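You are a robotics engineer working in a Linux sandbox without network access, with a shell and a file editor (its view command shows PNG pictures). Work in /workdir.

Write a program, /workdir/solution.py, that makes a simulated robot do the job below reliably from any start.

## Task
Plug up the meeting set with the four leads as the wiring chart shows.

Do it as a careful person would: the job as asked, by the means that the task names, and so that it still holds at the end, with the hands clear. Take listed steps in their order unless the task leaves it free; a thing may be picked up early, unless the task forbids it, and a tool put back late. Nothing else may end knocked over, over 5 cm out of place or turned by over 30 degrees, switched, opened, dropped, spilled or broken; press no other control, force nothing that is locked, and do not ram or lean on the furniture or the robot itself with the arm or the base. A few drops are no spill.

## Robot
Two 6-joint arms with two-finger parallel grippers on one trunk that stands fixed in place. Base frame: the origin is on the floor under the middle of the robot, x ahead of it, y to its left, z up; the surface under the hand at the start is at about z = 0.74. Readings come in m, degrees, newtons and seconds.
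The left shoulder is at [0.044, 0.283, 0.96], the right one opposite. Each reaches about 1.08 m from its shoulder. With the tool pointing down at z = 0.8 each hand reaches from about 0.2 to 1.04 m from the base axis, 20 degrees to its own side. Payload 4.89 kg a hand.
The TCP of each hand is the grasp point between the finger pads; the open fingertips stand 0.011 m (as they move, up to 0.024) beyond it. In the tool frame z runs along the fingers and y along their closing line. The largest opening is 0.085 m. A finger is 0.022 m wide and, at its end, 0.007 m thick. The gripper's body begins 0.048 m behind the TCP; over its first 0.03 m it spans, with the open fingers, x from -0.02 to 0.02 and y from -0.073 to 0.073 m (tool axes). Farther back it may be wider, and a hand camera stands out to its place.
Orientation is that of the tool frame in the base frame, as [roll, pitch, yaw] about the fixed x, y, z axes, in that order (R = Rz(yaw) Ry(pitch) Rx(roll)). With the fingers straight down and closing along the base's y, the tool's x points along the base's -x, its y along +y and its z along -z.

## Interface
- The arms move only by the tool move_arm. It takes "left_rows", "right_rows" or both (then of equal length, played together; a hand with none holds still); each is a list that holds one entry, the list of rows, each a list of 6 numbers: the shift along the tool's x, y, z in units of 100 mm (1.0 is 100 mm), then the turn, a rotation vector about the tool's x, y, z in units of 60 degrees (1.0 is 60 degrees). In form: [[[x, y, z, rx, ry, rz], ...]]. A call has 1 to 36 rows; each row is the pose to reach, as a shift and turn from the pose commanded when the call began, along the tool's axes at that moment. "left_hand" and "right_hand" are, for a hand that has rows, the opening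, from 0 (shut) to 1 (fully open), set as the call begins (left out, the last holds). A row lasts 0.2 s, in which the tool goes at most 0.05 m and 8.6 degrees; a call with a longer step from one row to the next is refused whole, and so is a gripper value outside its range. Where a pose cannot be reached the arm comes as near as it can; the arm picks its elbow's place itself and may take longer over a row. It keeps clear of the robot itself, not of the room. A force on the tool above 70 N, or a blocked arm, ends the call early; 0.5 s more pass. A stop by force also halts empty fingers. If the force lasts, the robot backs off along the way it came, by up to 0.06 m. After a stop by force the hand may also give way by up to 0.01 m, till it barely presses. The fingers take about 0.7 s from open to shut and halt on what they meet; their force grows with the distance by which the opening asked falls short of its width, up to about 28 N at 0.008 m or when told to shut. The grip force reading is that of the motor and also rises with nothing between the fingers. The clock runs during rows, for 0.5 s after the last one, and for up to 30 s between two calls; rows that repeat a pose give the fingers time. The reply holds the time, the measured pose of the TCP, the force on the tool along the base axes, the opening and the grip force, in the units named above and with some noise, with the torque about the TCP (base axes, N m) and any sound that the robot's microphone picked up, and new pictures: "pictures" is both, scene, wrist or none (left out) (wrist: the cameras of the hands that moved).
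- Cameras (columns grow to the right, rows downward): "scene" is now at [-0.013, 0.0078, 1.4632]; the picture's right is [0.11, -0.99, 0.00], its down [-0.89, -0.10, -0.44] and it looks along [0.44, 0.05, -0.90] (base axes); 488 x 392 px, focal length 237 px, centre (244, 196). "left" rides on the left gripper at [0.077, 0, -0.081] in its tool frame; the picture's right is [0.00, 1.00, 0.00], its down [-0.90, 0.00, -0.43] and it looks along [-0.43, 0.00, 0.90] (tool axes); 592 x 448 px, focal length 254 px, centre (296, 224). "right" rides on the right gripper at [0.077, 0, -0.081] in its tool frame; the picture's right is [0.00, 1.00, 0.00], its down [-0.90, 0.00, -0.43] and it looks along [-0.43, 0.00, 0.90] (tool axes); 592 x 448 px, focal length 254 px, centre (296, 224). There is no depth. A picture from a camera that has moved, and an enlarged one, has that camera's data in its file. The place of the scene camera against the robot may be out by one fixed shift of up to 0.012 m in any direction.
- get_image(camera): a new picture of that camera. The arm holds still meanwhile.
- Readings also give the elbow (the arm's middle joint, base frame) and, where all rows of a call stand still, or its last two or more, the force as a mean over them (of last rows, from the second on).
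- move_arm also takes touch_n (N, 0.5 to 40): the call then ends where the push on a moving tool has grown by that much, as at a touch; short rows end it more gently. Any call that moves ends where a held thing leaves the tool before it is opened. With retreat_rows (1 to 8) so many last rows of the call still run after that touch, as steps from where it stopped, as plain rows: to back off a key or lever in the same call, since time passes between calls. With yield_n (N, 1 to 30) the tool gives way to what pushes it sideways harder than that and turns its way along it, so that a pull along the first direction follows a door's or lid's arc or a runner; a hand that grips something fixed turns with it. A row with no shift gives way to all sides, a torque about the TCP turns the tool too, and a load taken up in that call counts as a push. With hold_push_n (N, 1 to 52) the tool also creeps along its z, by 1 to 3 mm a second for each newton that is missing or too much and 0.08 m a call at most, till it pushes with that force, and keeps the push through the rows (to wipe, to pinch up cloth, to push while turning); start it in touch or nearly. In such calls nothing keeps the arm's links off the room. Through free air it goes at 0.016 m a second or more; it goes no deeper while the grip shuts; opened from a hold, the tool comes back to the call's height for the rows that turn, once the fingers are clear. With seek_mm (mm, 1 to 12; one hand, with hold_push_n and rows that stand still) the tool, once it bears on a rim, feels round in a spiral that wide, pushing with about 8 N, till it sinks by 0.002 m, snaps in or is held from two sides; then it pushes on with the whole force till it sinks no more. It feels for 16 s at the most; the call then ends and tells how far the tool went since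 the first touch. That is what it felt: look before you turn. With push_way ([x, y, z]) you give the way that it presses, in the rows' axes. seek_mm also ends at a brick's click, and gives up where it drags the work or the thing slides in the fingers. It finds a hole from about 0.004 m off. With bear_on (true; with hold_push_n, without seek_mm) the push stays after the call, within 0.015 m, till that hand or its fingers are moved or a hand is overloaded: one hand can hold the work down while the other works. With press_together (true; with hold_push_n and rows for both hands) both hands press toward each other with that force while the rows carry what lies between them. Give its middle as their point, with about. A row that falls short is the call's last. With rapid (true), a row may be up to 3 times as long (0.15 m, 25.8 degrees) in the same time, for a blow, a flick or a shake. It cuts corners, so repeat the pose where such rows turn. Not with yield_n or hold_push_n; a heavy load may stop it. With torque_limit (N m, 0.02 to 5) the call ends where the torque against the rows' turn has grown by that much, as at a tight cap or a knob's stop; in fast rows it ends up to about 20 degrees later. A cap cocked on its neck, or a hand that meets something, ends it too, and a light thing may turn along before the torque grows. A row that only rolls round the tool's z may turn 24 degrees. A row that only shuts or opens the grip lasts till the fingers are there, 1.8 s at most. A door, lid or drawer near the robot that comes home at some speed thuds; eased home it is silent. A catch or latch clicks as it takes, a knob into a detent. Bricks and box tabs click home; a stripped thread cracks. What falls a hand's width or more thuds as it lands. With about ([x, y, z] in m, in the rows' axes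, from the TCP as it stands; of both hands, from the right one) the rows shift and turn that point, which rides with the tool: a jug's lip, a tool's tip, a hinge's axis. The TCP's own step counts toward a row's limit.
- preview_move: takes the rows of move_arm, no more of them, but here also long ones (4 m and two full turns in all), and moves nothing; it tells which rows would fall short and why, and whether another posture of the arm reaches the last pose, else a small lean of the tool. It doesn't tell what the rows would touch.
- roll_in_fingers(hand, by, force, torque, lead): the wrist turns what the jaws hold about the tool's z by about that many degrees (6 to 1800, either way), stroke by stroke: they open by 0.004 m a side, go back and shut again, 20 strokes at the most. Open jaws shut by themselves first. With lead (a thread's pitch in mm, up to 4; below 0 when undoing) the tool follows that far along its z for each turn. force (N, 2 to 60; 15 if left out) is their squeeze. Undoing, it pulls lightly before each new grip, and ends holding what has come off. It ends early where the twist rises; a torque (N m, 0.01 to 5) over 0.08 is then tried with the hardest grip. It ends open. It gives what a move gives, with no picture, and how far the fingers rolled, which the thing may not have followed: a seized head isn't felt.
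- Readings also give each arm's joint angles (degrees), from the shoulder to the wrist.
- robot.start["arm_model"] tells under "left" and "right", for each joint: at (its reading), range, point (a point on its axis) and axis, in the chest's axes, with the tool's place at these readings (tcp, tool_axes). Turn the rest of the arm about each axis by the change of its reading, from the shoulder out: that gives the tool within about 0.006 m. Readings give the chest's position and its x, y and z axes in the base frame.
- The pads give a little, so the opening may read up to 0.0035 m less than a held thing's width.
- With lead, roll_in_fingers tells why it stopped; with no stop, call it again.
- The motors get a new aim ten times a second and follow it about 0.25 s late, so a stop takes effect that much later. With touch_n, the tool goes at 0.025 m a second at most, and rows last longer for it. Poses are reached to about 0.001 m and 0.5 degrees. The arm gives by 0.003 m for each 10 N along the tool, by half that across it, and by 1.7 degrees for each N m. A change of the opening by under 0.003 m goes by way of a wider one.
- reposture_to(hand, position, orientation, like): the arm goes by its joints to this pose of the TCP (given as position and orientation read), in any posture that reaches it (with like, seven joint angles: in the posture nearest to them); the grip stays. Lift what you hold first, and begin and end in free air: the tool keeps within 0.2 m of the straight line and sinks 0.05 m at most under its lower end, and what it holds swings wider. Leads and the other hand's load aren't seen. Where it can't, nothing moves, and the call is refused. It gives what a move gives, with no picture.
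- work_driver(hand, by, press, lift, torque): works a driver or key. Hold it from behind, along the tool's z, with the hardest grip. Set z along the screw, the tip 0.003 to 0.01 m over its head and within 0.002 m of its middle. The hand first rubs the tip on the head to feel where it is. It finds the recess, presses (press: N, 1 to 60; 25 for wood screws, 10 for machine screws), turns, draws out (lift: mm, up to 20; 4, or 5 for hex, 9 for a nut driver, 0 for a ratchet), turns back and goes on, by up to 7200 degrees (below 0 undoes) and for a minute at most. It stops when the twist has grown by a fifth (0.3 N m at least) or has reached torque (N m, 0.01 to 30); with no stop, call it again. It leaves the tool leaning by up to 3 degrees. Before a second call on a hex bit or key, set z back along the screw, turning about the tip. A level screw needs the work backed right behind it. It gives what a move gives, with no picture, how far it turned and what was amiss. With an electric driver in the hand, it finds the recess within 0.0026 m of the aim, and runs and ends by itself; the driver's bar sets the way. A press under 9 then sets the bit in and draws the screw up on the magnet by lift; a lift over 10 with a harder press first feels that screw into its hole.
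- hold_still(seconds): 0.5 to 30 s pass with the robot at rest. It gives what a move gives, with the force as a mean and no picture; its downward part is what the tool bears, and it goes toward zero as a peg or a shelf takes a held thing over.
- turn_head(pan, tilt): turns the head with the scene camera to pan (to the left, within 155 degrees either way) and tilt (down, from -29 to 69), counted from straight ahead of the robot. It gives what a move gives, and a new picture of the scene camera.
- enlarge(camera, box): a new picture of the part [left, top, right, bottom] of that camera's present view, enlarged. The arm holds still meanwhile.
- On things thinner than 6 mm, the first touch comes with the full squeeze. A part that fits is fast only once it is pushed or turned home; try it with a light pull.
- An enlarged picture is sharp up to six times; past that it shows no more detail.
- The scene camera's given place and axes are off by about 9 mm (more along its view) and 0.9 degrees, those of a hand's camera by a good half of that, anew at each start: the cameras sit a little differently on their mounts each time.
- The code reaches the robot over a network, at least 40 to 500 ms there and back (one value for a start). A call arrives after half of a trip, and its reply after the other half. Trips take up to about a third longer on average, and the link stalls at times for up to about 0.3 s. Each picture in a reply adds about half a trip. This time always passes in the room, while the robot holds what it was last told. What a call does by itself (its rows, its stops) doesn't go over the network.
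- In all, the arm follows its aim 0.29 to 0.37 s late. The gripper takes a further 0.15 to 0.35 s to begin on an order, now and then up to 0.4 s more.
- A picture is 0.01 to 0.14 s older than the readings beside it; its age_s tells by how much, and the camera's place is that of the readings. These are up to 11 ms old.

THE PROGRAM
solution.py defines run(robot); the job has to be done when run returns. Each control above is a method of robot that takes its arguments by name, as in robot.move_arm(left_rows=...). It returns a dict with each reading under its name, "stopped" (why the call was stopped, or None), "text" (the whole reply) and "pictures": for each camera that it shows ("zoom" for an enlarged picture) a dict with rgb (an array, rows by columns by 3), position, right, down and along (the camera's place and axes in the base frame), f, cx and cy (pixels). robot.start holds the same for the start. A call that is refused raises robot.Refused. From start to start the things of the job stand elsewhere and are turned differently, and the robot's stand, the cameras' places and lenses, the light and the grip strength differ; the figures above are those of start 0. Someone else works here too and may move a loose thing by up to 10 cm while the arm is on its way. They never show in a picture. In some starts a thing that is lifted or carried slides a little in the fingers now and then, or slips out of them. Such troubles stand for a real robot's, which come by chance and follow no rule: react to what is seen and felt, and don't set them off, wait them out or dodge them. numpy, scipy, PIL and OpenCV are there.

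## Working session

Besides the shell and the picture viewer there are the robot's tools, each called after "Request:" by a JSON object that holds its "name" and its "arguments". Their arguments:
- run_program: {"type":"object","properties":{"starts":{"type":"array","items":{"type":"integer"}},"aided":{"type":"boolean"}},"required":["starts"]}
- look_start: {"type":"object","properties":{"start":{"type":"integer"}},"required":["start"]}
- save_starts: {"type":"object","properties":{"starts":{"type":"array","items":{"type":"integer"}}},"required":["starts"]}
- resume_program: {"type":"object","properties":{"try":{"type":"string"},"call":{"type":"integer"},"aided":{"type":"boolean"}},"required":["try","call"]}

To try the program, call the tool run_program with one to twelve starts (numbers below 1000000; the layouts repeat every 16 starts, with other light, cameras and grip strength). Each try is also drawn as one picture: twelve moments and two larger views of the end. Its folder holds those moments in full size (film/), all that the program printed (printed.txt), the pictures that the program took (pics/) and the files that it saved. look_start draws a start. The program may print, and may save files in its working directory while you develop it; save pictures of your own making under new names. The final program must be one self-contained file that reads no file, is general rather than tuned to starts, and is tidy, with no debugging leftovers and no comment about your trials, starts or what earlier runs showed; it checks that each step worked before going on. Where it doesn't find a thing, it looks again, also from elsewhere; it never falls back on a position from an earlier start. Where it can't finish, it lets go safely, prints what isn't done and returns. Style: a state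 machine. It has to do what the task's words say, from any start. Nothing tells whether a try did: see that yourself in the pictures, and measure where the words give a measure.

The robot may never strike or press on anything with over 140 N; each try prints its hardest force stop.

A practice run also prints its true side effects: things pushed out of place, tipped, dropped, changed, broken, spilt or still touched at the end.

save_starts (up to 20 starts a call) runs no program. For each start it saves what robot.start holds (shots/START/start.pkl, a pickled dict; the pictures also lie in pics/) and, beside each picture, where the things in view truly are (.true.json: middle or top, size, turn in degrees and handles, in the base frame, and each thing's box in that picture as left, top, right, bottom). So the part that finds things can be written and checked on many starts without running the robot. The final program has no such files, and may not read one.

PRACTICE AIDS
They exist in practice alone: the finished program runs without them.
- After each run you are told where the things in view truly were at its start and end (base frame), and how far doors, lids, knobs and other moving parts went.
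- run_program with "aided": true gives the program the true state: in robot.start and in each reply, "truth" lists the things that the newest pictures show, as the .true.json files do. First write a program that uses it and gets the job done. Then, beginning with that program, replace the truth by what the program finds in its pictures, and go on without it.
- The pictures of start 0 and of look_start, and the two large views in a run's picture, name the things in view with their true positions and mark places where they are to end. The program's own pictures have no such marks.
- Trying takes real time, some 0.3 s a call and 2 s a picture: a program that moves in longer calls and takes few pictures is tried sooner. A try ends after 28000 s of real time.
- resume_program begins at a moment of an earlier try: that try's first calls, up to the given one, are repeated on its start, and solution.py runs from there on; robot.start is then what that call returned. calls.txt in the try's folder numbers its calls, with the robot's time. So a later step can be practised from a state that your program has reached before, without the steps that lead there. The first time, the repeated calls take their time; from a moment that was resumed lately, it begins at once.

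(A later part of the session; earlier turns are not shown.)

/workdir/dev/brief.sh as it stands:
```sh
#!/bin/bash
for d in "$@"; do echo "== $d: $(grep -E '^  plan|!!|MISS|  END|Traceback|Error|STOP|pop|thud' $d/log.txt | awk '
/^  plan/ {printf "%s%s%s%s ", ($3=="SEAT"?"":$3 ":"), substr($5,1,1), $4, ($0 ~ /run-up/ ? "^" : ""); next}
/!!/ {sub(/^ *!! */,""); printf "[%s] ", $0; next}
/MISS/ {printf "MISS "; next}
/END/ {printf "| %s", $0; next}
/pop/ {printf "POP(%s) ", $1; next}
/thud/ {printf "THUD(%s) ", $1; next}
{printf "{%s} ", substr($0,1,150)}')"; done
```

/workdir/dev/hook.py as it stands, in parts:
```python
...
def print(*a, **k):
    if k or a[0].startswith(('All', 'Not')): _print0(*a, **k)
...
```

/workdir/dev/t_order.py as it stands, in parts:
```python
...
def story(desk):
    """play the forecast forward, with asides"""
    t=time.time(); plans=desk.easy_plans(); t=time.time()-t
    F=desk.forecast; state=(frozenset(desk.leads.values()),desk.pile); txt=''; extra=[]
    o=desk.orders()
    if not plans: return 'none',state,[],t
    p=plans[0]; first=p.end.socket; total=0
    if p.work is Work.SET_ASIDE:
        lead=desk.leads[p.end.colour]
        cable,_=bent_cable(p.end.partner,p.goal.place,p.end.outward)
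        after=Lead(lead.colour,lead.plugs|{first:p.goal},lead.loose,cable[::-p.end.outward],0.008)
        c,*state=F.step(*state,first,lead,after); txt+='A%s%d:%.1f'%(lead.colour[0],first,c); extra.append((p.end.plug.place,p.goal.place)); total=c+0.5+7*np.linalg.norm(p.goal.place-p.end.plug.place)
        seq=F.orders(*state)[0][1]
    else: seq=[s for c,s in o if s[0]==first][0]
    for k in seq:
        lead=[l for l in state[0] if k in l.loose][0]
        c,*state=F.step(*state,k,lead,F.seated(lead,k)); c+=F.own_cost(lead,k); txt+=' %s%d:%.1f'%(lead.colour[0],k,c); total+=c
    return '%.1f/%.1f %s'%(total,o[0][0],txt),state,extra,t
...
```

Request:
{"name": "run_program", "arguments": {"starts": [69,79,80,84,104,105,81,82,83,85,86,87]}}

```text
start 69: the program ran to its end; ended at 402 s after 213 calls; force stops 0; side effects: none; picture: runs/035_start69/film.png
truly, at the start (base frame, m): blue lead middle [0.449, 0.208, 0.743]; blue plug middle [0.559, 0.228, 0.746], turned -103.0 degrees; blue plug middle [0.539, 0.141, 0.746], turned -103.0 degrees; yellow lead middle [0.407, 0.288, 0.744]; yellow plug middle [0.517, 0.293, 0.745], turned -111.0 degrees; yellow plug middle [0.484, 0.209, 0.746], turned -111.0 degrees; red lead middle [0.419, -0.281, 0.743]; red plug middle [0.495, -0.201, 0.745], turned -67.0 degrees; red plug middle [0.53, -0.284, 0.745], turned -67.0 degrees; green lead middle [0.466, -0.001, 0.743]; green plug middle [0.575, 0.017, 0.746], turned -105.0 degrees; green plug middle [0.552, -0.07, 0.746], turned -105.0 degrees; grey travel mouse middle [0.66, -0.395, 0.751], turned -82.0 degrees; wiring chart middle [0.871, -0.071, 0.873], turned -82.0 degrees; blue mailer left inner wall middle [0.493, -0.401, 0.741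], turned to 0.0 degrees (shut 90.0, open 0.0); blue mailer left wall top middle [0.493, -0.435, 0.741], turned to 0.0 degrees (shut 90.0, open 0.0)
truly, at the end (base frame, m): blue lead middle [0.496, 0.198, 0.756]; blue plug middle [0.586, 0.3, 0.772], turned -90.0 degrees; blue plug middle [0.586, 0.097, 0.772], turned -90.0 degrees; yellow lead middle [0.488, 0.122, 0.757]; yellow plug middle [0.584, 0.195, 0.772], turned -90.0 degrees; yellow plug middle [0.584, 0.049, 0.772], turned -90.0 degrees; red lead middle [0.487, -0.065, 0.757]; red plug middle [0.584, 0.001, 0.772], turned -90.0 degrees; red plug middle [0.585, -0.13, 0.772], turned -90.0 degrees; green lead middle [0.494, -0.144, 0.757]; green plug middle [0.584, -0.047, 0.772], turned -90.0 degrees; green plug middle [0.584, -0.243, 0.772], turned -90.0 degrees; blue mailer right front ear middle [0.403, -0.721, 0.741], turned to -0.0 degrees (shut 90.0, open 0.0); blue mailer front wall middle [0.402, -0.6, 0.741], turned to 0.0 degrees (shut 90.0, open 0.0); blue mailer right outer wall middle [0.493, -0.73, 0.741], turned to -0.0 degrees (shut 90.0, open 0.0); blue mailer right wall top middle [0.493, -0.765, 0.741], turned to 0.0 degrees (shut 90.0, open 0.0)
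truly, parts that move: blue mailer left inner wall turns from 90 (shut) to 0 (open) degrees: 0 at the start, 0 to 0 on the way, 0 at the end; blue mailer left wall top turns from 90 (shut) to 0 (open) degrees: 0 at the start, 0 to 0 on the way, 0 at the end; blue mailer right front ear turns from 90 (shut) to 0 (open) degrees: -0 at the start, -0 to -0 on the way, -0 at the end; blue mailer front wall turns from 90 (shut) to 0 (open) degrees: 0 at the start, 0 to 0 on the way, 0 at the end; blue mailer right outer wall turns from 90 (shut) to 0 (open) degrees: -0 at the start, -0 to -0 on the way, -0 at the end; blue mailer right wall top turns from 90 (shut) to 0 (open) degrees: 0 at the start, 0 to 0 on the way, 0 at the end; blue mailer left front ear turns from 90 (shut) to 0 (open) degrees: -0 at the start, -0 to -0 on the way, -0 at the end; blue mailer left outer wall turns from 90 (shut) to 0 (open) degrees: -0 at the start, -0 to -0 on the way, -0 at the end
All eight plugs are home.

start 79: the program ran to its end; ended at 488 s after 244 calls; force stops 0; side effects: none; picture: runs/035_start79/film.png
truly, at the start (base frame, m): blue lead middle [0.35, -0.006, 0.743]; blue plug middle [0.453, 0.038, 0.746], turned -90.0 degrees; blue plug middle [0.452, -0.052, 0.746], turned -90.0 degrees; yellow lead middle [0.286, 0.175, 0.743]; yellow plug middle [0.396, 0.162, 0.745], turned -121.0 degrees; yellow plug middle [0.35, 0.084, 0.745], turned -121.0 degrees; red lead middle [0.27, -0.343, 0.743]; red plug middle [0.368, -0.29, 0.745], turned -86.0 degrees; red plug middle [0.375, -0.38, 0.745], turned -86.0 degrees; green lead middle [0.319, -0.148, 0.743]; green plug middle [0.429, -0.147, 0.746], turned -114.0 degrees; green plug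 middle [0.393, -0.23, 0.746], turned -114.0 degrees; wiring chart middle [0.765, -0.065, 0.873], turned -97.0 degrees; grey travel mouse middle [0.56, -0.545, 0.751], turned -82.0 degrees; blue mailer left lid wing middle [0.573, -0.64, 0.741], turned to 0.0 degrees (shut 90.0, open 0.0); blue mailer left inner wall middle [0.393, -0.551, 0.741], turned to 0.0 degrees (shut 90.0, open 0.0)
truly, at the end (base frame, m): blue lead middle [0.396, 0.048, 0.757]; blue plug middle [0.487, 0.15, 0.772], turned -90.0 degrees; blue plug middle [0.486, -0.053, 0.772], turned -90.0 degrees; yellow lead middle [0.388, -0.028, 0.757]; yellow plug middle [0.484, 0.045, 0.772], turned -90.0 degrees; yellow plug middle [0.484, -0.101, 0.772], turned -90.0 degrees; red lead middle [0.387, -0.216, 0.758]; red plug middle [0.484, -0.149, 0.772], turned -90.0 degrees; red plug middle [0.484, -0.28, 0.772], turned -90.0 degrees; green lead middle [0.395, -0.293, 0.757]; green plug middle [0.484, -0.197, 0.772], turned -90.0 degrees; green plug middle [0.484, -0.393, 0.772], turned -90.0 degrees; blue mailer left front ear middle [0.303, -0.629, 0.741], turned to -0.0 degrees (shut 90.0, open 0.0); blue mailer front wall middle [0.302, -0.75, 0.741], turned to 0.0 degrees (shut 90.0, open 0.0); blue mailer middle [0.393, -0.75, 0.741], turned -90.0 degrees; blue mailer left outer wall middle [0.393, -0.62, 0.741], turned to -0.0 degrees (shut 90.0, open 0.0)
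truly, parts that move: blue mailer left lid wing turns from 90 (shut) to 0 (open) degrees: 0 at the start, 0 to 0 on the way, 0 at the end; blue mailer left inner wall turns from 90 (shut) to 0 (open) degrees: 0 at the start, 0 to 0 on the way, 0 at the end; blue mailer left outer wall turns from 90 (shut) to 0 (open) degrees: -0 at the start, -0 to -0 on the way, -0 at the end; blue mailer left wall top turns from 90 (shut) to 0 (open) degrees: 0 at the start, 0 to 0 on the way, 0 at the end; blue mailer front wall turns from 90 (shut) to 0 (open) degrees: 0 at the start, 0 to 0 on the way, 0 at the end; blue mailer left back ear turns from 90 (shut) to 0 (open) degrees: 0 at the start, 0 to 0 on the way, 0 at the end; blue mailer left front ear turns from 90 (shut) to 0 (open) degrees: -0 at the start, -0 to -0 on the way, -0 at the end
All eight plugs are home.

start 80: the program ran to its end; ended at 437 s after 231 calls; force stops 0; side effects: none; picture: runs/035_start80/film.png
truly, at the start (base frame, m): blue lead middle [0.317, 0.065, 0.743]; blue plug middle [0.415, 0.101, 0.746], turned -85.0 degrees; blue plug middle [0.423, 0.011, 0.746], turned -85.0 degrees; yellow lead middle [0.237, 0.23, 0.743]; yellow plug middle [0.335, 0.28, 0.745], turned -87.0 degrees; yellow plug middle [0.34, 0.19, 0.745], turned -87.0 degrees; red lead middle [0.275, -0.165, 0.743]; red plug middle [0.385, -0.177, 0.745], turned -120.0 degrees; red plug middle [0.34, -0.255, 0.745], turned -120.0 degrees; green lead middle [0.236, -0.083, 0.745]; green plug middle [0.302, 0.006, 0.746], turned -60.0 degrees; green plug middle [0.347, -0.072, 0.746], turned -61.0 degrees; wiring chart middle [0.683, 0.0, 0.873], turned -103.0 degrees; grey travel mouse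 middle [0.51, -0.395, 0.751], turned -82.0 degrees
truly, at the end (base frame, m): blue lead middle [0.346, 0.204, 0.756]; blue plug middle [0.436, 0.299, 0.772], turned -87.0 degrees; blue plug middle [0.437, 0.097, 0.772], turned -90.0 degrees; yellow lead middle [0.339, 0.121, 0.756]; yellow plug middle [0.434, 0.195, 0.772], turned -90.0 degrees; yellow plug middle [0.434, 0.049, 0.772], turned -90.0 degrees; red lead middle [0.337, -0.066, 0.758]; red plug middle [0.434, 0.001, 0.772], turned -90.0 degrees; red plug middle [0.434, -0.13, 0.772], turned -90.0 degrees; green lead middle [0.345, -0.143, 0.756]; green plug middle [0.434, -0.047, 0.772], turned -90.0 degrees; green plug middle [0.434, -0.243, 0.772], turned -90.0 degrees; blue mailer right front ear middle [0.253, -0.721, 0.741], turned to -0.0 degrees (shut 90.0, open 0.0); blue mailer right outer wall middle [0.343, -0.73, 0.741], turned to -0.0 degrees (shut 90.0, open 0.0); blue mailer front wall middle [0.252, -0.6, 0.741], turned to 0.0 degrees (shut 90.0, open 0.0); blue mailer right wall top middle [0.343, -0.765, 0.741], turned to 0.0 degrees (shut 90.0, open 0.0)
truly, parts that move: blue mailer front wall turns from 90 (shut) to 0 (open) degrees: 0 at the start, 0 to 0 on the way, 0 at the end; blue mailer right back ear turns from 90 (shut) to 0 (open) degrees: 0 at the start, 0 to 0 on the way, 0 at the end; blue mailer back wall turns from 90 (shut) to 0 (open) degrees: -0 at the start, -0 to -0 on the way, -0 at the end; blue mailer right front ear turns from 90 (shut) to 0 (open) degrees: -0 at the start, -0 to -0 on the way, -0 at the end; blue mailer right outer wall turns from 90 (shut) to 0 (open) degrees: -0 at the start, -0 to -0 on the way, -0 at the end; blue mailer right inner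 wall turns from 90 (shut) to 0 (open) degrees: 0 at the start, 0 to 0 on the way, 0 at the end; blue mailer left inner wall turns from 90 (shut) to 0 (open) degrees: 0 at the start, 0 to 0 on the way, 0 at the end; blue mailer left wall top turns from 90 (shut) to 0 (open) degrees: 0 at the start, 0 to 0 on the way, 0 at the end
All eight plugs are home.

start 84: the program ran to its end; ended at 647 s after 310 calls; force stops 0; side effects: none; picture: runs/035_start84/film.png
truly, at the start (base frame, m): blue lead middle [0.415, 0.112, 0.743]; blue plug middle [0.524, 0.145, 0.746], turned -97.0 degrees; blue plug middle [0.51, 0.056, 0.746], turned -94.0 degrees; yellow lead middle [0.358, 0.124, 0.744]; yellow plug middle [0.442, 0.193, 0.745], turned -78.0 degrees; yellow plug middle [0.47, 0.105, 0.746], turned -75.0 degrees; red lead middle [0.364, -0.091, 0.743]; red plug middle [0.467, -0.048, 0.745], turned -92.0 degrees; red plug middle [0.464, -0.138, 0.745], turned -91.0 degrees; green lead middle [0.348, -0.034, 0.744]; green plug middle [0.454, -0.002, 0.746], turned -97.0 degrees; green plug middle [0.442, -0.092, 0.746], turned -97.0 degrees; grey travel mouse middle [0.61, -0.395, 0.751], turned -82.0 degrees; wiring chart middle [0.786, 0.067, 0.873], turned -85.0 degrees; blue mailer left inner wall middle [0.443, -0.401, 0.741], turned to 0.0 degrees (shut 90.0, open 0.0); blue mailer left wall top middle [0.443, -0.435, 0.741], turned to 0.0 degrees (shut 90.0, open 0.0)
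truly, at the end (base frame, m): blue lead middle [0.445, 0.198, 0.76]; blue plug middle [0.536, 0.3, 0.772], turned -90.0 degrees; blue plug middle [0.537, 0.097, 0.772], turned -90.0 degrees; yellow lead middle [0.438, 0.122, 0.757]; yellow plug middle [0.534, 0.195, 0.772], turned -90.0 degrees; yellow plug middle [0.534, 0.049, 0.772], turned -90.0 degrees; red lead middle [0.437, -0.065, 0.757]; red plug middle [0.534, 0.001, 0.772], turned -90.0 degrees; red plug middle [0.534, -0.13, 0.772], turned -90.0 degrees; green lead middle [0.443, -0.144, 0.76]; green plug middle [0.534, -0.047, 0.772], turned -89.0 degrees; green plug middle [0.534, -0.243, 0.772], turned -90.0 degrees; blue mailer right front ear middle [0.353, -0.721, 0.741], turned to -0.0 degrees (shut 90.0, open 0.0); blue mailer front wall middle [0.352, -0.6, 0.741], turned to 0.0 degrees (shut 90.0, open 0.0); blue mailer right outer wall middle [0.443, -0.73, 0.741], turned to -0.0 degrees (shut 90.0, open 0.0); blue mailer right wall top middle [0.443, -0.765, 0.741], turned to 0.0 degrees (shut 90.0, open 0.0)
truly, parts that move: blue mailer left inner wall turns from 90 (shut) to 0 (open) degrees: 0 at the start, 0 to 0 on the way, 0 at the end; blue mailer left wall top turns from 90 (shut) to 0 (open) degrees: 0 at the start, 0 to 0 on the way, 0 at the end; blue mailer right front ear turns from 90 (shut) to 0 (open) degrees: -0 at the start, -0 to -0 on the way, -0 at the end; blue mailer front wall turns from 90 (shut) to 0 (open) degrees: 0 at the start, 0 to 0 on the way, 0 at the end; blue mailer right outer wall turns from 90 (shut) to 0 (open) degrees: -0 at the start, -0 to -0 on the way, -0 at the end; blue mailer right wall top turns from 90 (shut) to 0 (open) degrees: 0 at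 the start, 0 to 0 on the way, 0 at the end; blue mailer left front ear turns from 90 (shut) to 0 (open) degrees: -0 at the start, -0 to -0 on the way, -0 at the end; blue mailer back wall turns from 90 (shut) to 0 (open) degrees: -0 at the start, -0 to -0 on the way, -0 at the end
All eight plugs are home.

start 104: the program ran to its end; ended at 549 s after 273 calls; force stops 0; side effects: none; picture: runs/035_start104/film.png
truly, at the start (base frame, m): blue lead middle [0.463, -0.183, 0.744]; blue plug middle [0.551, -0.121, 0.746], turned -76.0 degrees; blue plug middle [0.573, -0.208, 0.746], turned -76.0 degrees; yellow lead middle [0.426, 0.11, 0.743]; yellow plug middle [0.505, 0.188, 0.745], turned -69.0 degrees; yellow plug middle [0.537, 0.104, 0.745], turned -69.0 degrees; red lead middle [0.457, -0.289, 0.743]; red plug middle [0.568, -0.298, 0.745], turned -119.0 degrees; red plug middle [0.525, -0.377, 0.745], turned -119.0 degrees; green lead middle [0.371, -0.098, 0.743]; green plug middle [0.472, -0.053, 0.746], turned -90.0 degrees; green plug middle [0.473, -0.143, 0.746], turned -90.0 degrees; grey travel mouse middle [0.66, -0.545, 0.751], turned -82.0 degrees; blue mailer left inner wall middle [0.493, -0.551, 0.741], turned to 0.0 degrees (shut 90.0, open 0.0); blue mailer left wall top middle [0.493, -0.585, 0.741], turned to 0.0 degrees (shut 90.0, open 0.0); blue mailer left back ear middle [0.582, -0.629, 0.741], turned to 0.0 degrees (shut 90.0, open 0.0)
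truly, at the end (base frame, m): blue lead middle [0.496, 0.052, 0.76]; blue plug middle [0.586, 0.15, 0.772], turned -90.0 degrees; blue plug middle [0.587, -0.053, 0.772], turned -90.0 degrees; yellow lead middle [0.488, -0.029, 0.757]; yellow plug middle [0.584, 0.045, 0.772], turned -90.0 degrees; yellow plug middle [0.584, -0.101, 0.772], turned -90.0 degrees; red lead middle [0.487, -0.214, 0.757]; red plug middle [0.585, -0.149, 0.772], turned -90.0 degrees; red plug middle [0.585, -0.28, 0.772], turned -90.0 degrees; green lead middle [0.494, -0.295, 0.761]; green plug middle [0.584, -0.197, 0.772], turned -90.0 degrees; green plug middle [0.585, -0.393, 0.772], turned -90.0 degrees; blue mailer front wall middle [0.403, -0.75, 0.741], turned to 0.0 degrees (shut 90.0, open 0.0); blue mailer left front ear middle [0.404, -0.629, 0.741], turned to -0.0 degrees (shut 90.0, open 0.0); blue mailer right front ear middle [0.404, -0.871, 0.741], turned to -0.0 degrees (shut 90.0, open 0.0); blue mailer middle [0.493, -0.75, 0.741], turned -90.0 degrees
truly, parts that move: blue mailer left inner wall turns from 90 (shut) to 0 (open) degrees: 0 at the start, 0 to 0 on the way, 0 at the end; blue mailer left wall top turns from 90 (shut) to 0 (open) degrees: 0 at the start, 0 to 0 on the way, 0 at the end; blue mailer left back ear turns from 90 (shut) to 0 (open) degrees: 0 at the start, 0 to 0 on the way, 0 at the end; blue mailer front wall turns from 90 (shut) to 0 (open) degrees: 0 at the start, 0 to 0 on the way, 0 at the end; blue mailer left front ear turns from 90 (shut) to 0 (open) degrees: -0 at the start, -0 to -0 on the way, -0 at the end; blue mailer right front ear turns from 90 (shut) to 0 (open) degrees: -0 at the start, -0 to -0 on the way, -0 at the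 end; blue mailer left outer wall turns from 90 (shut) to 0 (open) degrees: -0 at the start, -0 to -0 on the way, -0 at the end
All eight plugs are home.

start 105: the program ran to its end; ended at 467 s after 249 calls; force stops 0; side effects: none; picture: runs/035_start105/film.png
truly, at the start (base frame, m): blue lead middle [0.333, -0.098, 0.744]; blue plug middle [0.443, -0.075, 0.747], turned -101.0 degrees; blue plug middle [0.424, -0.163, 0.746], turned -102.0 degrees; yellow lead middle [0.383, 0.191, 0.743]; yellow plug middle [0.492, 0.168, 0.745], turned -125.0 degrees; yellow plug middle [0.439, 0.095, 0.745], turned -125.0 degrees; red lead middle [0.387, -0.347, 0.743]; red plug middle [0.481, -0.288, 0.745], turned -82.0 degrees; red plug middle [0.494, -0.378, 0.745], turned -82.0 degrees; green lead middle [0.408, -0.069, 0.743]; green plug middle [0.493, 0.002, 0.746], turned -74.0 degrees; green plug middle [0.518, -0.084, 0.746], turned -74.0 degrees; grey travel mouse middle [0.61, -0.495, 0.751], turned -82.0 degrees; blue mailer left inner wall middle [0.443, -0.501, 0.741], turned to 0.0 degrees (shut 90.0, open 0.0); blue mailer left wall top middle [0.443, -0.535, 0.741], turned to 0.0 degrees (shut 90.0, open 0.0); blue mailer left back ear middle [0.532, -0.579, 0.741], turned to 0.0 degrees (shut 90.0, open 0.0)
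truly, at the end (base frame, m): blue lead middle [0.445, 0.098, 0.76]; blue plug middle [0.536, 0.2, 0.772], turned -90.0 degrees; blue plug middle [0.536, -0.003, 0.772], turned -90.0 degrees; yellow lead middle [0.438, 0.022, 0.757]; yellow plug middle [0.534, 0.095, 0.772], turned -90.0 degrees; yellow plug middle [0.534, -0.051, 0.772], turned -90.0 degrees; red lead middle [0.437, -0.164, 0.756]; red plug middle [0.534, -0.099, 0.771], turned -90.0 degrees; red plug middle [0.535, -0.229, 0.772], turned -90.0 degrees; green lead middle [0.444, -0.244, 0.761]; green plug middle [0.535, -0.147, 0.772], turned -90.0 degrees; green plug middle [0.535, -0.342, 0.772], turned -90.0 degrees; blue mailer front wall middle [0.353, -0.7, 0.741], turned to 0.0 degrees (shut 90.0, open 0.0); blue mailer left front ear middle [0.354, -0.579, 0.741], turned to -0.0 degrees (shut 90.0, open 0.0); blue mailer right front ear middle [0.354, -0.821, 0.741], turned to -0.0 degrees (shut 90.0, open 0.0); blue mailer middle [0.443, -0.7, 0.741], turned -90.0 degrees
truly, parts that move: blue mailer left inner wall turns from 90 (shut) to 0 (open) degrees: 0 at the start, 0 to 0 on the way, 0 at the end; blue mailer left wall top turns from 90 (shut) to 0 (open) degrees: 0 at the start, 0 to 0 on the way, 0 at the end; blue mailer left back ear turns from 90 (shut) to 0 (open) degrees: 0 at the start, 0 to 0 on the way, 0 at the end; blue mailer front wall turns from 90 (shut) to 0 (open) degrees: 0 at the start, 0 to 0 on the way, 0 at the end; blue mailer left front ear turns from 90 (shut) to 0 (open) degrees: -0 at the start, -0 to -0 on the way, -0 at the end; blue mailer left outer wall turns from 90 (shut) to 0 (open) degrees: -0 at the start, -0 to -0 on the way, -0 at the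 end; blue mailer back wall turns from 90 (shut) to 0 (open) degrees: -0 at the start, -0 to -0 on the way, -0 at the end; blue mailer right front ear turns from 90 (shut) to 0 (open) degrees: -0 at the start, -0 to -0 on the way, -0 at the end
All eight plugs are home.

start 81: the program ran to its end; ended at 542 s after 271 calls; force stops 0; side effects: none; picture: runs/035_start81/film.png
truly, at the start (base frame, m): blue lead middle [0.352, -0.047, 0.743]; blue plug middle [0.46, -0.019, 0.746], turned -99.0 degrees; blue plug middle [0.446, -0.108, 0.746], turned -99.0 degrees; yellow lead middle [0.319, 0.107, 0.743]; yellow plug middle [0.411, 0.167, 0.745], turned -81.0 degrees; yellow plug middle [0.426, 0.078, 0.745], turned -81.0 degrees; red lead middle [0.367, -0.311, 0.743]; red plug middle [0.467, -0.263, 0.745], turned -88.0 degrees; red plug middle [0.47, -0.353, 0.745], turned -88.0 degrees; green lead middle [0.27, -0.073, 0.744]; green plug middle [0.377, -0.044, 0.746], turned -99.0 degrees; green plug middle [0.363, -0.134, 0.746], turned -99.0 degrees; blue mailer left inner wall middle [0.393, -0.551, 0.741], turned to 0.0 degrees (shut 90.0, open 0.0); grey travel mouse middle [0.56, -0.545, 0.751], turned -82.0 degrees; blue mailer left wall top middle [0.393, -0.585, 0.741], turned to 0.0 degrees (shut 90.0, open 0.0); blue mailer left outer wall middle [0.393, -0.62, 0.741], turned to -0.0 degrees (shut 90.0, open 0.0)
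truly, at the end (base frame, m): blue lead middle [0.396, 0.048, 0.756]; blue plug middle [0.486, 0.15, 0.772], turned -90.0 degrees; blue plug middle [0.487, -0.053, 0.772], turned -90.0 degrees; yellow lead middle [0.388, -0.028, 0.756]; yellow plug middle [0.484, 0.045, 0.772], turned -90.0 degrees; yellow plug middle [0.485, -0.101, 0.772], turned -90.0 degrees; red lead middle [0.387, -0.213, 0.759]; red plug middle [0.485, -0.28, 0.772], turned 90.0 degrees; red plug middle [0.485, -0.149, 0.772], turned 90.0 degrees; green lead middle [0.395, -0.293, 0.756]; green plug middle [0.485, -0.197, 0.772], turned -90.0 degrees; green plug middle [0.484, -0.392, 0.773], turned -91.0 degrees; blue mailer front wall middle [0.303, -0.75, 0.741], turned to 0.0 degrees (shut 90.0, open 0.0); blue mailer left front ear middle [0.304, -0.629, 0.741], turned to -0.0 degrees (shut 90.0, open 0.0); blue mailer middle [0.393, -0.75, 0.741], turned -90.0 degrees; blue mailer left outer wall middle [0.393, -0.62, 0.741], turned to -0.0 degrees (shut 90.0, open 0.0)
truly, parts that move: blue mailer left inner wall turns from 90 (shut) to 0 (open) degrees: 0 at the start, 0 to 0 on the way, 0 at the end; blue mailer left wall top turns from 90 (shut) to 0 (open) degrees: 0 at the start, 0 to 0 on the way, 0 at the end; blue mailer left outer wall turns from 90 (shut) to 0 (open) degrees: -0 at the start, -0 to -0 on the way, -0 at the end; blue mailer front wall turns from 90 (shut) to 0 (open) degrees: 0 at the start, 0 to 0 on the way, 0 at the end; blue mailer left front ear turns from 90 (shut) to 0 (open) degrees: -0 at the start, -0 to -0 on the way, -0 at the end; blue mailer left back ear turns from 90 (shut) to 0 (open) degrees: 0 at the start, 0 to 0 on the way, 0 at the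 end; blue mailer left lid wing turns from 90 (shut) to 0 (open) degrees: 0 at the start, 0 to 0 on the way, 0 at the end
All eight plugs are home.

start 82: the program ran to its end; ended at 470 s after 209 calls; force stops 0; side effects: none; picture: runs/035_start82/film.png
truly, at the start (base frame, m): blue lead middle [0.466, -0.027, 0.743]; blue plug middle [0.568, 0.014, 0.746], turned -89.0 degrees; blue plug middle [0.57, -0.076, 0.746], turned -89.0 degrees; yellow lead middle [0.462, 0.179, 0.743]; yellow plug middle [0.571, 0.194, 0.745], turned -106.0 degrees; yellow plug middle [0.546, 0.107, 0.745], turned -106.0 degrees; red lead middle [0.383, -0.287, 0.743]; red plug middle [0.48, -0.233, 0.745], turned -84.0 degrees; red plug middle [0.488, -0.322, 0.745], turned -84.0 degrees; green lead middle [0.391, -0.17, 0.743]; green plug middle [0.468, -0.09, 0.746], turned -68.0 degrees; green plug middle [0.502, -0.174, 0.746], turned -68.0 degrees; grey travel mouse middle [0.66, -0.495, 0.751], turned -82.0 degrees; blue mailer left lid wing middle [0.673, -0.59, 0.741], turned to 0.0 degrees (shut 90.0, open 0.0); blue mailer left back ear middle [0.582, -0.579, 0.741], turned to 0.0 degrees (shut 90.0, open 0.0); blue mailer left inner wall middle [0.493, -0.501, 0.741], turned to 0.0 degrees (shut 90.0, open 0.0)
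truly, at the end (base frame, m): blue lead middle [0.495, 0.101, 0.759]; blue plug middle [0.586, 0.2, 0.772], turned -90.0 degrees; blue plug middle [0.587, -0.003, 0.772], turned -90.0 degrees; yellow lead middle [0.488, 0.021, 0.756]; yellow plug middle [0.584, 0.095, 0.772], turned -90.0 degrees; yellow plug middle [0.584, -0.051, 0.772], turned -90.0 degrees; red lead middle [0.487, -0.164, 0.757]; red plug middle [0.585, -0.099, 0.772], turned -90.0 degrees; red plug middle [0.584, -0.23, 0.772], turned -90.0 degrees; green lead middle [0.494, -0.244, 0.761]; green plug middle [0.584, -0.147, 0.772], turned -90.0 degrees; green plug middle [0.584, -0.343, 0.772], turned -90.0 degrees; blue mailer front wall middle [0.402, -0.7, 0.741], turned to 0.0 degrees (shut 90.0, open 0.0); blue mailer left front ear middle [0.403, -0.579, 0.741], turned to -0.0 degrees (shut 90.0, open 0.0); blue mailer right front ear middle [0.403, -0.821, 0.741], turned to -0.0 degrees (shut 90.0, open 0.0); blue mailer middle [0.493, -0.7, 0.741], turned -90.0 degrees
truly, parts that move: blue mailer left lid wing turns from 90 (shut) to 0 (open) degrees: 0 at the start, 0 to 0 on the way, 0 at the end; blue mailer left back ear turns from 90 (shut) to 0 (open) degrees: 0 at the start, 0 to 0 on the way, 0 at the end; blue mailer left inner wall turns from 90 (shut) to 0 (open) degrees: 0 at the start, 0 to 0 on the way, 0 at the end; blue mailer front wall turns from 90 (shut) to 0 (open) degrees: 0 at the start, 0 to 0 on the way, 0 at the end; blue mailer left front ear turns from 90 (shut) to 0 (open) degrees: -0 at the start, -0 to -0 on the way, -0 at the end; blue mailer left outer wall turns from 90 (shut) to 0 (open) degrees: -0 at the start, -0 to -0 on the way, -0 at the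 end; blue mailer right outer wall turns from 90 (shut) to 0 (open) degrees: -0 at the start, -0 to -0 on the way, -0 at the end; blue mailer left wall top turns from 90 (shut) to 0 (open) degrees: 0 at the start, 0 to 0 on the way, 0 at the end
All eight plugs are home.

start 83: the program ran to its end; ended at 417 s after 234 calls; force stops 0; side effects: none; picture: runs/035_start83/film.png
truly, at the start (base frame, m): blue lead middle [0.462, 0.025, 0.743]; blue plug middle [0.554, 0.089, 0.746], turned -79.0 degrees; blue plug middle [0.572, 0.001, 0.746], turned -79.0 degrees; yellow lead middle [0.45, 0.201, 0.743]; yellow plug middle [0.555, 0.235, 0.745], turned -96.0 degrees; yellow plug middle [0.546, 0.145, 0.745], turned -96.0 degrees; red lead middle [0.454, -0.262, 0.743]; red plug middle [0.564, -0.253, 0.745], turned -109.0 degrees; red plug middle [0.535, -0.338, 0.745], turned -109.0 degrees; green lead middle [0.46, -0.119, 0.743]; green plug middle [0.561, -0.074, 0.746], turned -90.0 degrees; green plug middle [0.562, -0.164, 0.746], turned -90.0 degrees; blue mailer left inner wall middle [0.543, -0.451, 0.741], turned to 0.0 degrees (shut 90.0, open 0.0); wiring chart middle [0.884, 0.066, 0.873], turned -100.0 degrees; blue mailer left wall top middle [0.543, -0.485, 0.741], turned to 0.0 degrees (shut 90.0, open 0.0)
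truly, at the end (base frame, m): blue lead middle [0.545, 0.148, 0.76]; blue plug middle [0.637, 0.25, 0.772], turned -90.0 degrees; blue plug middle [0.637, 0.047, 0.772], turned -90.0 degrees; yellow lead middle [0.538, 0.071, 0.756]; yellow plug middle [0.635, 0.145, 0.772], turned -90.0 degrees; yellow plug middle [0.634, -0.001, 0.772], turned -90.0 degrees; red lead middle [0.537, -0.114, 0.757]; red plug middle [0.634, -0.049, 0.772], turned -90.0 degrees; red plug middle [0.634, -0.18, 0.772], turned -90.0 degrees; green lead middle [0.543, -0.195, 0.761]; green plug middle [0.634, -0.097, 0.772], turned -90.0 degrees; green plug middle [0.634, -0.293, 0.772], turned -90.0 degrees; blue mailer front wall middle [0.452, -0.65, 0.741], turned to 0.0 degrees (shut 90.0, open 0.0); blue mailer right front ear middle [0.453, -0.771, 0.741], turned to -0.0 degrees (shut 90.0, open 0.0); blue mailer left front ear middle [0.453, -0.529, 0.741], turned to -0.0 degrees (shut 90.0, open 0.0); blue mailer middle [0.543, -0.65, 0.741], turned -90.0 degrees
truly, parts that move: blue mailer left inner wall turns from 90 (shut) to 0 (open) degrees: 0 at the start, 0 to 0 on the way, 0 at the end; blue mailer left wall top turns from 90 (shut) to 0 (open) degrees: 0 at the start, 0 to 0 on the way, 0 at the end; blue mailer front wall turns from 90 (shut) to 0 (open) degrees: 0 at the start, 0 to 0 on the way, 0 at the end; blue mailer right front ear turns from 90 (shut) to 0 (open) degrees: -0 at the start, -0 to -0 on the way, -0 at the end; blue mailer left front ear turns from 90 (shut) to 0 (open) degrees: -0 at the start, -0 to -0 on the way, -0 at the end; blue mailer left outer wall turns from 90 (shut) to 0 (open) degrees: -0 at the start, -0 to -0 on the way, -0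 at the end; blue mailer left back ear turns from 90 (shut) to 0 (open) degrees: 0 at the start, 0 to 0 on the way, 0 at the end
All eight plugs are home.

start 85: the program ran to its end; ended at 442 s after 230 calls; force stops 0; side effects: none; picture: runs/035_start85/film.png
truly, at the start (base frame, m): blue lead middle [0.449, 0.208, 0.743]; blue plug middle [0.559, 0.228, 0.746], turned -103.0 degrees; blue plug middle [0.539, 0.141, 0.746], turned -103.0 degrees; yellow lead middle [0.407, 0.288, 0.744]; yellow plug middle [0.517, 0.293, 0.745], turned -111.0 degrees; yellow plug middle [0.484, 0.209, 0.746], turned -111.0 degrees; red lead middle [0.419, -0.281, 0.743]; red plug middle [0.495, -0.201, 0.745], turned -67.0 degrees; red plug middle [0.53, -0.284, 0.745], turned -67.0 degrees; green lead middle [0.466, -0.001, 0.743]; green plug middle [0.575, 0.017, 0.746], turned -105.0 degrees; green plug middle [0.552, -0.07, 0.746], turned -105.0 degrees; grey travel mouse middle [0.66, -0.395, 0.751], turned -82.0 degrees; blue mailer left inner wall middle [0.493, -0.401, 0.741], turned to 0.0 degrees (shut 90.0, open 0.0); wiring chart middle [0.871, -0.071, 0.873], turned -82.0 degrees; blue mailer left wall top middle [0.493, -0.435, 0.741], turned to 0.0 degrees (shut 90.0, open 0.0)
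truly, at the end (base frame, m): blue lead middle [0.496, 0.198, 0.757]; blue plug middle [0.586, 0.3, 0.772], turned -90.0 degrees; blue plug middle [0.587, 0.097, 0.772], turned -90.0 degrees; yellow lead middle [0.488, 0.122, 0.757]; yellow plug middle [0.584, 0.049, 0.772], turned -90.0 degrees; red lead middle [0.487, -0.064, 0.757]; red plug middle [0.584, -0.13, 0.772], turned -90.0 degrees; green lead middle [0.495, -0.145, 0.756]; green plug middle [0.584, -0.047, 0.772], turned -90.0 degrees; green plug middle [0.584, -0.243, 0.772], turned -90.0 degrees; blue mailer right front ear middle [0.403, -0.721, 0.741], turned to -0.0 degrees (shut 90.0, open 0.0); blue mailer front wall middle [0.402, -0.6, 0.741], turned to 0.0 degrees (shut 90.0, open 0.0); blue mailer right outer wall middle [0.493, -0.73, 0.741], turned to -0.0 degrees (shut 90.0, open 0.0); blue mailer right wall top middle [0.493, -0.765, 0.741], turned to 0.0 degrees (shut 90.0, open 0.0); blue mailer middle [0.493, -0.6, 0.741], turned -90.0 degrees; blue mailer right inner wall middle [0.493, -0.799, 0.741], turned to 0.0 degrees (shut 90.0, open 0.0)
truly, parts that move: blue mailer left inner wall turns from 90 (shut) to 0 (open) degrees: 0 at the start, 0 to 0 on the way, 0 at the end; blue mailer left wall top turns from 90 (shut) to 0 (open) degrees: 0 at the start, 0 to 0 on the way, 0 at the end; blue mailer right front ear turns from 90 (shut) to 0 (open) degrees: -0 at the start, -0 to -0 on the way, -0 at the end; blue mailer front wall turns from 90 (shut) to 0 (open) degrees: 0 at the start, 0 to 0 on the way, 0 at the end; blue mailer right outer wall turns from 90 (shut) to 0 (open) degrees: -0 at the start, -0 to -0 on the way, -0 at the end; blue mailer right wall top turns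 from 90 (shut) to 0 (open) degrees: 0 at the start, 0 to 0 on the way, 0 at the end; blue mailer left front ear turns from 90 (shut) to 0 (open) degrees: -0 at the start, -0 to -0 on the way, -0 at the end; blue mailer left outer wall turns from 90 (shut) to 0 (open) degrees: -0 at the start, -0 to -0 on the way, -0 at the end
All eight plugs are home.

start 86: the program ran to its end; ended at 400 s after 218 calls; force stops 0; side effects: none; picture: runs/035_start86/film.png
truly, at the start (base frame, m): blue lead middle [0.351, 0.03, 0.743]; blue plug middle [0.42, 0.118, 0.746], turned -62.0 degrees; blue plug middle [0.463, 0.039, 0.746], turned -63.0 degrees; yellow lead middle [0.366, 0.301, 0.742]; yellow plug middle [0.473, 0.275, 0.745], turned -127.0 degrees; yellow plug middle [0.419, 0.203, 0.745], turned -127.0 degrees; red lead middle [0.409, -0.221, 0.743]; red plug middle [0.519, -0.204, 0.745], turned -105.0 degrees; red plug middle [0.496, -0.291, 0.745], turned -105.0 degrees; green lead middle [0.366, -0.082, 0.743]; green plug middle [0.473, -0.078, 0.746], turned -111.0 degrees; green plug middle [0.449, -0.151, 0.746], turned -108.0 degrees; grey travel mouse middle [0.61, -0.445, 0.751], turned -82.0 degrees; blue mailer left lid wing middle [0.623, -0.539, 0.741], turned to 0.0 degrees (shut 90.0, open 0.0); wiring chart middle [0.831, 0.009, 0.873], turned -97.0 degrees; blue mailer left back ear middle [0.532, -0.529, 0.741], turned to 0.0 degrees (shut 90.0, open 0.0)
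truly, at the end (base frame, m): blue lead middle [0.445, 0.148, 0.76]; blue plug middle [0.536, 0.25, 0.772], turned -90.0 degrees; blue plug middle [0.536, 0.047, 0.772], turned -90.0 degrees; yellow lead middle [0.438, 0.072, 0.757]; yellow plug middle [0.534, 0.145, 0.772], turned -90.0 degrees; yellow plug middle [0.534, -0.001, 0.772], turned -90.0 degrees; red lead middle [0.437, -0.114, 0.758]; red plug middle [0.535, -0.049, 0.772], turned -90.0 degrees; red plug middle [0.535, -0.18, 0.772], turned -90.0 degrees; green lead middle [0.445, -0.194, 0.756]; green plug middle [0.534, -0.097, 0.772], turned -90.0 degrees; green plug middle [0.535, -0.293, 0.772], turned -90.0 degrees; blue mailer front wall middle [0.353, -0.65, 0.741], turned to 0.0 degrees (shut 90.0, open 0.0); blue mailer right front ear middle [0.354, -0.771, 0.741], turned to -0.0 degrees (shut 90.0, open 0.0); blue mailer middle [0.443, -0.65, 0.741], turned -90.0 degrees; blue mailer left front ear middle [0.354, -0.529, 0.741], turned to -0.0 degrees (shut 90.0, open 0.0)
truly, parts that move: blue mailer left lid wing turns from 90 (shut) to 0 (open) degrees: 0 at the start, 0 to 0 on the way, 0 at the end; blue mailer left back ear turns from 90 (shut) to 0 (open) degrees: 0 at the start, 0 to 0 on the way, 0 at the end; blue mailer front wall turns from 90 (shut) to 0 (open) degrees: 0 at the start, 0 to 0 on the way, 0 at the end; blue mailer left front ear turns from 90 (shut) to 0 (open) degrees: -0 at the start, -0 to -0 on the way, -0 at the end; blue mailer left outer wall turns from 90 (shut) to 0 (open) degrees: -0 at the start, -0 to -0 on the way, -0 at the end; blue mailer back wall turns from 90 (shut) to 0 (open) degrees: -0 at the start, -0 to -0 on the way, -0 at the end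; blue mailer left wall top turns from 90 (shut) to 0 (open) degrees: 0 at the start, 0 to 0 on the way, 0 at the end; blue mailer left inner wall turns from 90 (shut) to 0 (open) degrees: 0 at the start, 0 to 0 on the way, 0 at the end
All eight plugs are home.

start 87: the program ran to its end; ended at 446 s after 245 calls; force stops 0; side effects: none; picture: runs/035_start87/film.png
truly, at the start (base frame, m): blue lead middle [0.464, 0.006, 0.743]; blue plug middle [0.563, 0.06, 0.746], turned -85.0 degrees; blue plug middle [0.57, -0.03, 0.746], turned -85.0 degrees; yellow lead middle [0.427, 0.232, 0.743]; yellow plug middle [0.528, 0.275, 0.745], turned -90.0 degrees; yellow plug middle [0.528, 0.185, 0.745], turned -90.0 degrees; red lead middle [0.43, -0.319, 0.743]; red plug middle [0.52, -0.254, 0.745], turned -78.0 degrees; red plug middle [0.538, -0.342, 0.745], turned -78.0 degrees; green lead middle [0.448, -0.129, 0.743]; green plug middle [0.547, -0.078, 0.746], turned -87.0 degrees; green plug middle [0.552, -0.168, 0.746], turned -87.0 degrees; wiring chart middle [0.85, -0.027, 0.873], turned -93.0 degrees; blue mailer left inner wall middle [0.493, -0.451, 0.741], turned to 0.0 degrees (shut 90.0, open 0.0); grey travel mouse middle [0.66, -0.445, 0.751], turned -82.0 degrees; blue mailer left wall top middle [0.493, -0.485, 0.741], turned to 0.0 degrees (shut 90.0, open 0.0)
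truly, at the end (base frame, m): blue lead middle [0.496, 0.148, 0.757]; blue plug middle [0.586, 0.25, 0.772], turned -90.0 degrees; blue plug middle [0.587, 0.047, 0.772], turned -90.0 degrees; yellow lead middle [0.488, 0.072, 0.757]; yellow plug middle [0.585, 0.145, 0.772], turned -90.0 degrees; yellow plug middle [0.585, -0.001, 0.772], turned -90.0 degrees; red lead middle [0.487, -0.115, 0.757]; red plug middle [0.585, -0.049, 0.772], turned -90.0 degrees; red plug middle [0.585, -0.18, 0.772], turned -90.0 degrees; green lead middle [0.494, -0.195, 0.757]; green plug middle [0.584, -0.097, 0.772], turned -90.0 degrees; green plug middle [0.584, -0.293, 0.772], turned -90.0 degrees; blue mailer front wall middle [0.402, -0.65, 0.741], turned to 0.0 degrees (shut 90.0, open 0.0); blue mailer right front ear middle [0.403, -0.771, 0.741], turned to -0.0 degrees (shut 90.0, open 0.0); blue mailer left front ear middle [0.403, -0.529, 0.741], turned to -0.0 degrees (shut 90.0, open 0.0); blue mailer middle [0.493, -0.65, 0.741], turned -90.0 degrees
truly, parts that move: blue mailer left inner wall turns from 90 (shut) to 0 (open) degrees: 0 at the start, 0 to 0 on the way, 0 at the end; blue mailer left wall top turns from 90 (shut) to 0 (open) degrees: 0 at the start, 0 to 0 on the way, 0 at the end; blue mailer front wall turns from 90 (shut) to 0 (open) degrees: 0 at the start, 0 to 0 on the way, 0 at the end; blue mailer right front ear turns from 90 (shut) to 0 (open) degrees: -0 at the start, -0 to -0 on the way, -0 at the end; blue mailer left front ear turns from 90 (shut) to 0 (open) degrees: -0 at the start, -0 to -0 on the way, -0 at the end; blue mailer left outer wall turns from 90 (shut) to 0 (open) degrees: -0 at the start, -0 to -0 on the way, -0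 at the end; blue mailer left back ear turns from 90 (shut) to 0 (open) degrees: 0 at the start, 0 to 0 on the way, 0 at the end
All eight plugs are home.
```

```bash
cd /workdir; pkill -f dev/mon.sh; sort -k2 -n dev/mon.out | tail -2; tail -1 dev/mon.out; dev/brief.sh runs/035_* | sed 's/{[^}]*}//g; s/SET_ASIDE:/~/g; s/stopped in row [0-9]* ([a-z]* hand): //g; s/; the commanded pose is now the measured one//g; s/END \[0, 1, 2, 3, 4, 5, 6, 7\]/ALL/'
```

```text
07:27:07 2187 1800 oom_kill 3 25 2563 203
07:26:52 2190 1796 oom_kill 3 25 2563 203
07:52:56 348 3638 oom_kill 3 1 23 23
== runs/035_start104: ~y3 ~y1 b0 ~b2 r4 r6 FREE:g7 g7 g5 [align the plug has moved too far in the fingers] g5 y3 b2 y1 |   ALL rounds 13 troubles 1 calls 273 t 549 MB 234
== runs/035_start105: ~y3 ~y1 b0 ~b2 r4 r6 g7 g5 [align the plug has moved too far in the fingers] g5 y3 b2 y1 |   ALL rounds 12 troubles 1 calls 249 t 467 MB 234
== runs/035_start69: ~g7 g5 r4 ~r6 g7 r6 y3 y1 b0 b2 |   ALL rounds 10 troubles 0 calls 213 t 402 MB 234
== runs/035_start79: g5 r4 ~g7 r6 g7 y3 ~y1 ~y1 ~b0 y1 b2 b0 |   ALL rounds 12 troubles 0 calls 244 t 488 MB 234
== runs/035_start80: ~b0 b2 y3 ~y1 b0 y1 g5 r4 ~g7 r6 g7 |   ALL rounds 11 troubles 0 calls 231 t 437 MB 234
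== runs/035_start81: ~g7 g5 g7 ~r6 ~b0 b2 y3 ~y1 b0 y1 FREE:r4 r4^ r6 |   ALL rounds 13 troubles 0 calls 271 t 542 MB 234
== runs/035_start82: ~b0 b2 y3 b0 y1 g5 r4 ~g7 r6 g7 |   ALL rounds 10 troubles 0 calls 209 t 470 MB 234
== runs/035_start83: b2 y3 ~y1 b0 y1 ~g7 g5 r4 ~r6 g7 r6 |   ALL rounds 11 troubles 0 calls 234 t 417 MB 234
== runs/035_start84: g5 ~y3 b0 b2 g7 [inspect another lead is in the fingers' way] y1^ y3 FREE:g7 ~g7 ~r6 g7 r4 [inspect another lead is in the fingers' way] r6 FREE:N4 r4 |   ALL rounds 15 troubles 2 calls 310 t 647 MB 234
== runs/035_start85: ~g7 g5 r4 ~r6 g7 r6 y3 ~y1 b0 b2 y1 |   ALL rounds 11 troubles 0 calls 230 t 442 MB 234
== runs/035_start86: g5 r4 ~r6 g7 r6 ~b0 y3 y1 b2^ b0 |   ALL rounds 10 troubles 0 calls 218 t 400 MB 234
== runs/035_start87: ~b0 b2 y3 ~y1 b0 y1 ~g7 ~g5 r4 r6 g5^ g7 |   ALL rounds 12 troubles 0 calls 245 t 446 MB 234
```

```bash
cd /workdir && grep -E "^  plan|fit red|!!|heard" runs/035_start81/log.txt | grep -v "share 0.00" | grep -E "red|!!" | cut -c1-170 | head -50; ls runs/035_start81/film | tail -4; tail -14 runs/035_start80/log.txt | grep fit | cut -c1-140
```

```text
  plan #78 SET_ASIDE 6 red [ -24.  -334.   -26.5] [15.  0.  0.] right 0.0 yaw 15 
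      fit red [ -22.9 -336.9  -27.2] [14.2 -0.2  0. ] share 0.98  change [-1.8  0.6 -0.5] [ 0.  -0.2 -0.8]
      fit red [ -22.7 -336.6  -27.2] [14.2 -0.6 -0.3] share 0.99  change [ 0.3  0.2 -0. ] [-0.3 -0.4  0. ]
  plan #215 FREE 4 red [ -39.  -248.   -26.5] [-30.   0.   0.] right 0.0 yaw -33 
  plan #226 SEAT 4 red [ -68.  -202.   -26.5] [-15.   0.   0.] right 15.0 yaw -15 run-up 0.016
      fit red [ -68.5 -201.5  -27.7] [-12.2   0.3   0.1] share 0.99  change [-1.6  0.1 -1. ] [0.1 0.3 2.8]
      fit red [ -68.3 -201.2  -27.3] [-12.2   0.2   0. ] share 0.99  change [0.1 0.3 0.5] [-0.1 -0.1  0. ]
      fit red [-42.9 -22.3  -0.9] [-0.6 -0.  -0.4] share 1.00  change [0.3 0.  0.6] [-0.2  0.  -0.3]
  plan #246 SEAT 6 red [ -94.  -151.   -26.5] [-15.   0.   0.] right 15.0 yaw -15 
      fit red [ -94.5 -150.4  -27.6] [-15.1   0.5   0.2] share 0.99  change [-1.6  0.2 -0.8] [ 0.2  0.5 -0.1]
      fit red [ -93.7 -150.   -27.5] [-15.1  -0.   -0.1] share 0.99  change [0.7 0.5 0. ] [-0.3 -0.5  0. ]
      fit red [ -41.5 -153.5    0.4] [ 0.1 -0.1  0.1] share 1.00  change [-0.2 -0.   0.5] [-0.2  0.1 -0.1]
      fit red [-14.3 -23.7  -1.4] [ 0.5  1.1 -0.4] share 0.99  change [ 0.1  0.1 -1.2] [-0.4  1.1  0.5]
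      fit red [ -14.3 -155.2   -1.6] [ 0.   1.  -0.2] share 0.98  change [ 0.1 -0.4 -1.4] [-0.2  1.   0. ]
08_286s.png
09_360s.png
10_451s.png
11_542s.png
      fit blue [-14.9  71.4  -1.7] [-0.4  0.8 -1.1] share 0.96  change [ 0.1 -1.2 -1.7] [-1.1  0.8 -0.2]
      fit yellow [-15.3  23.3  -1.2] [-0.9  1.2 -0.1] share 0.98  change [-0.1 -1.2 -1.2] [-0.1  1.2 -0.7]
      fit red [-14.5 -24.4  -0.7] [ 0.7  0.6 -0.2] share 0.99  change [ 0.2  0.1 -0.7] [-0.2  0.6  0.7]
      fit green [-14.  -71.9  -2.5] [ 0.4 -0.   0.5] share 0.96  change [ 0.8  0.6 -2.5] [ 0.5 -0.   0.4]
      fit red [ -14.2 -155.5   -0.7] [-0.   0.6  0. ] share 0.98  change [ 0.4  0.  -0.7] [ 0.   0.6 -0. ]
      fit green [ -13.7 -269.3   -2. ] [0.1 0.4 0. ] share 0.96  change [ 0.7 -1.8 -2. ] [0.  0.4 0.1]
```

```bash
cd /workdir && grep -E "snap|HOME" runs/035_start81/log.txt | cut -c1-60,100-200 | tail -4; ls runs/035_start81/v0* runs/035_start81/map* | xargs -n1 basename | tr '\n' ' '; python3 - <<'E'
import cv2,glob,numpy as np,re
d='runs/035_start81/'
ms=sorted(glob.glob(d+'map*.jpg'))
pick=[ms[i] for i in (2,3,4,5,10,11)]
ims=[cv2.resize(cv2.imread(f),None,fx=0.72,fy=0.72,interpolation=cv2.INTER_AREA) for f in pick]
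top=np.vstack([np.hstack(ims[i:i+2]) for i in (0,2,4)])
vs=[f for f in sorted(glob.glob(d+'v0*.jpg')) if 78<int(re.search(r'v(\d+)',f)[1])<90 or int(re.search(r'v(\d+)',f)[1])>226]
print(vs)
vs=[vs[1],vs[3],vs[4],vs[6]]
w=top.shape[1]//4
bot=np.hstack([cv2.resize(cv2.imread(f),(w,int(w*448/592)),interpolation=cv2.INTER_AREA) for f in vs])
cv2.imwrite('dev/m.png',np.vstack([top[:,:bot.shape[1]],bot]))
E
```

```text
    #240 t488.8 r n11 [-21.7 -23.9  21.8] [-179.8, 14.6, -17n=20.00 | heard: snap | touch
  HOME 4 red misses 0 [ 1.1  0.1 -0.2]
    #258 t520.9 r n11 [ -20.5 -155.2   22.4] [-179.9, 14.6, ch_n=20.00 | heard: snap | touch
  HOME 6 red misses 0 [ 1.1 -0.2 -0.6]
map0023.jpg map0040.jpg map0060.jpg map0078.jpg map0095.jpg map0112.jpg map0130.jpg map0149.jpg map0166.jpg map0184.jpg map0202.jpg map0215.jpg map0226.jpg map0246.jpg v0025_inspect.jpg v0028_inspect.jpg v0042_inspect.jpg v0045_inspect.jpg v0050_align.jpg v0062_inspect.jpg v0065_inspect.jpg v0070_align.jpg v0080_inspect.jpg v0083_inspect.jpg v0097_inspect.jpg v0100_inspect.jpg v0114_inspect.jpg v0117_inspect.jpg v0122_align.jpg v0132_inspect.jpg v0135_inspect.jpg v0140_align.jpg v0151_inspect.jpg v0154_inspect.jpg v0168_inspect.jpg v0171_inspect.jpg v0176_align.jpg v0186_inspect.jpg v0189_inspect.jpg v0194_align.jpg v0228_inspect.jpg v0231_inspect.jpg v0236_align.jpg v0248_inspect.jpg v0251_inspect.jpg v0256_align.jpg ['runs/035_start81/v0080_inspect.jpg', 'runs/035_start81/v0083_inspect.jpg', 'runs/035_start81/v0228_inspect.jpg', 'runs/035_start81/v0231_inspect.jpg', 'runs/035_start81/v0236_align.jpg', 'runs/035_start81/v0248_inspect.jpg', 'runs/035_start81/v0251_inspect.jpg', 'runs/035_start81/v0256_align.jpg']
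```

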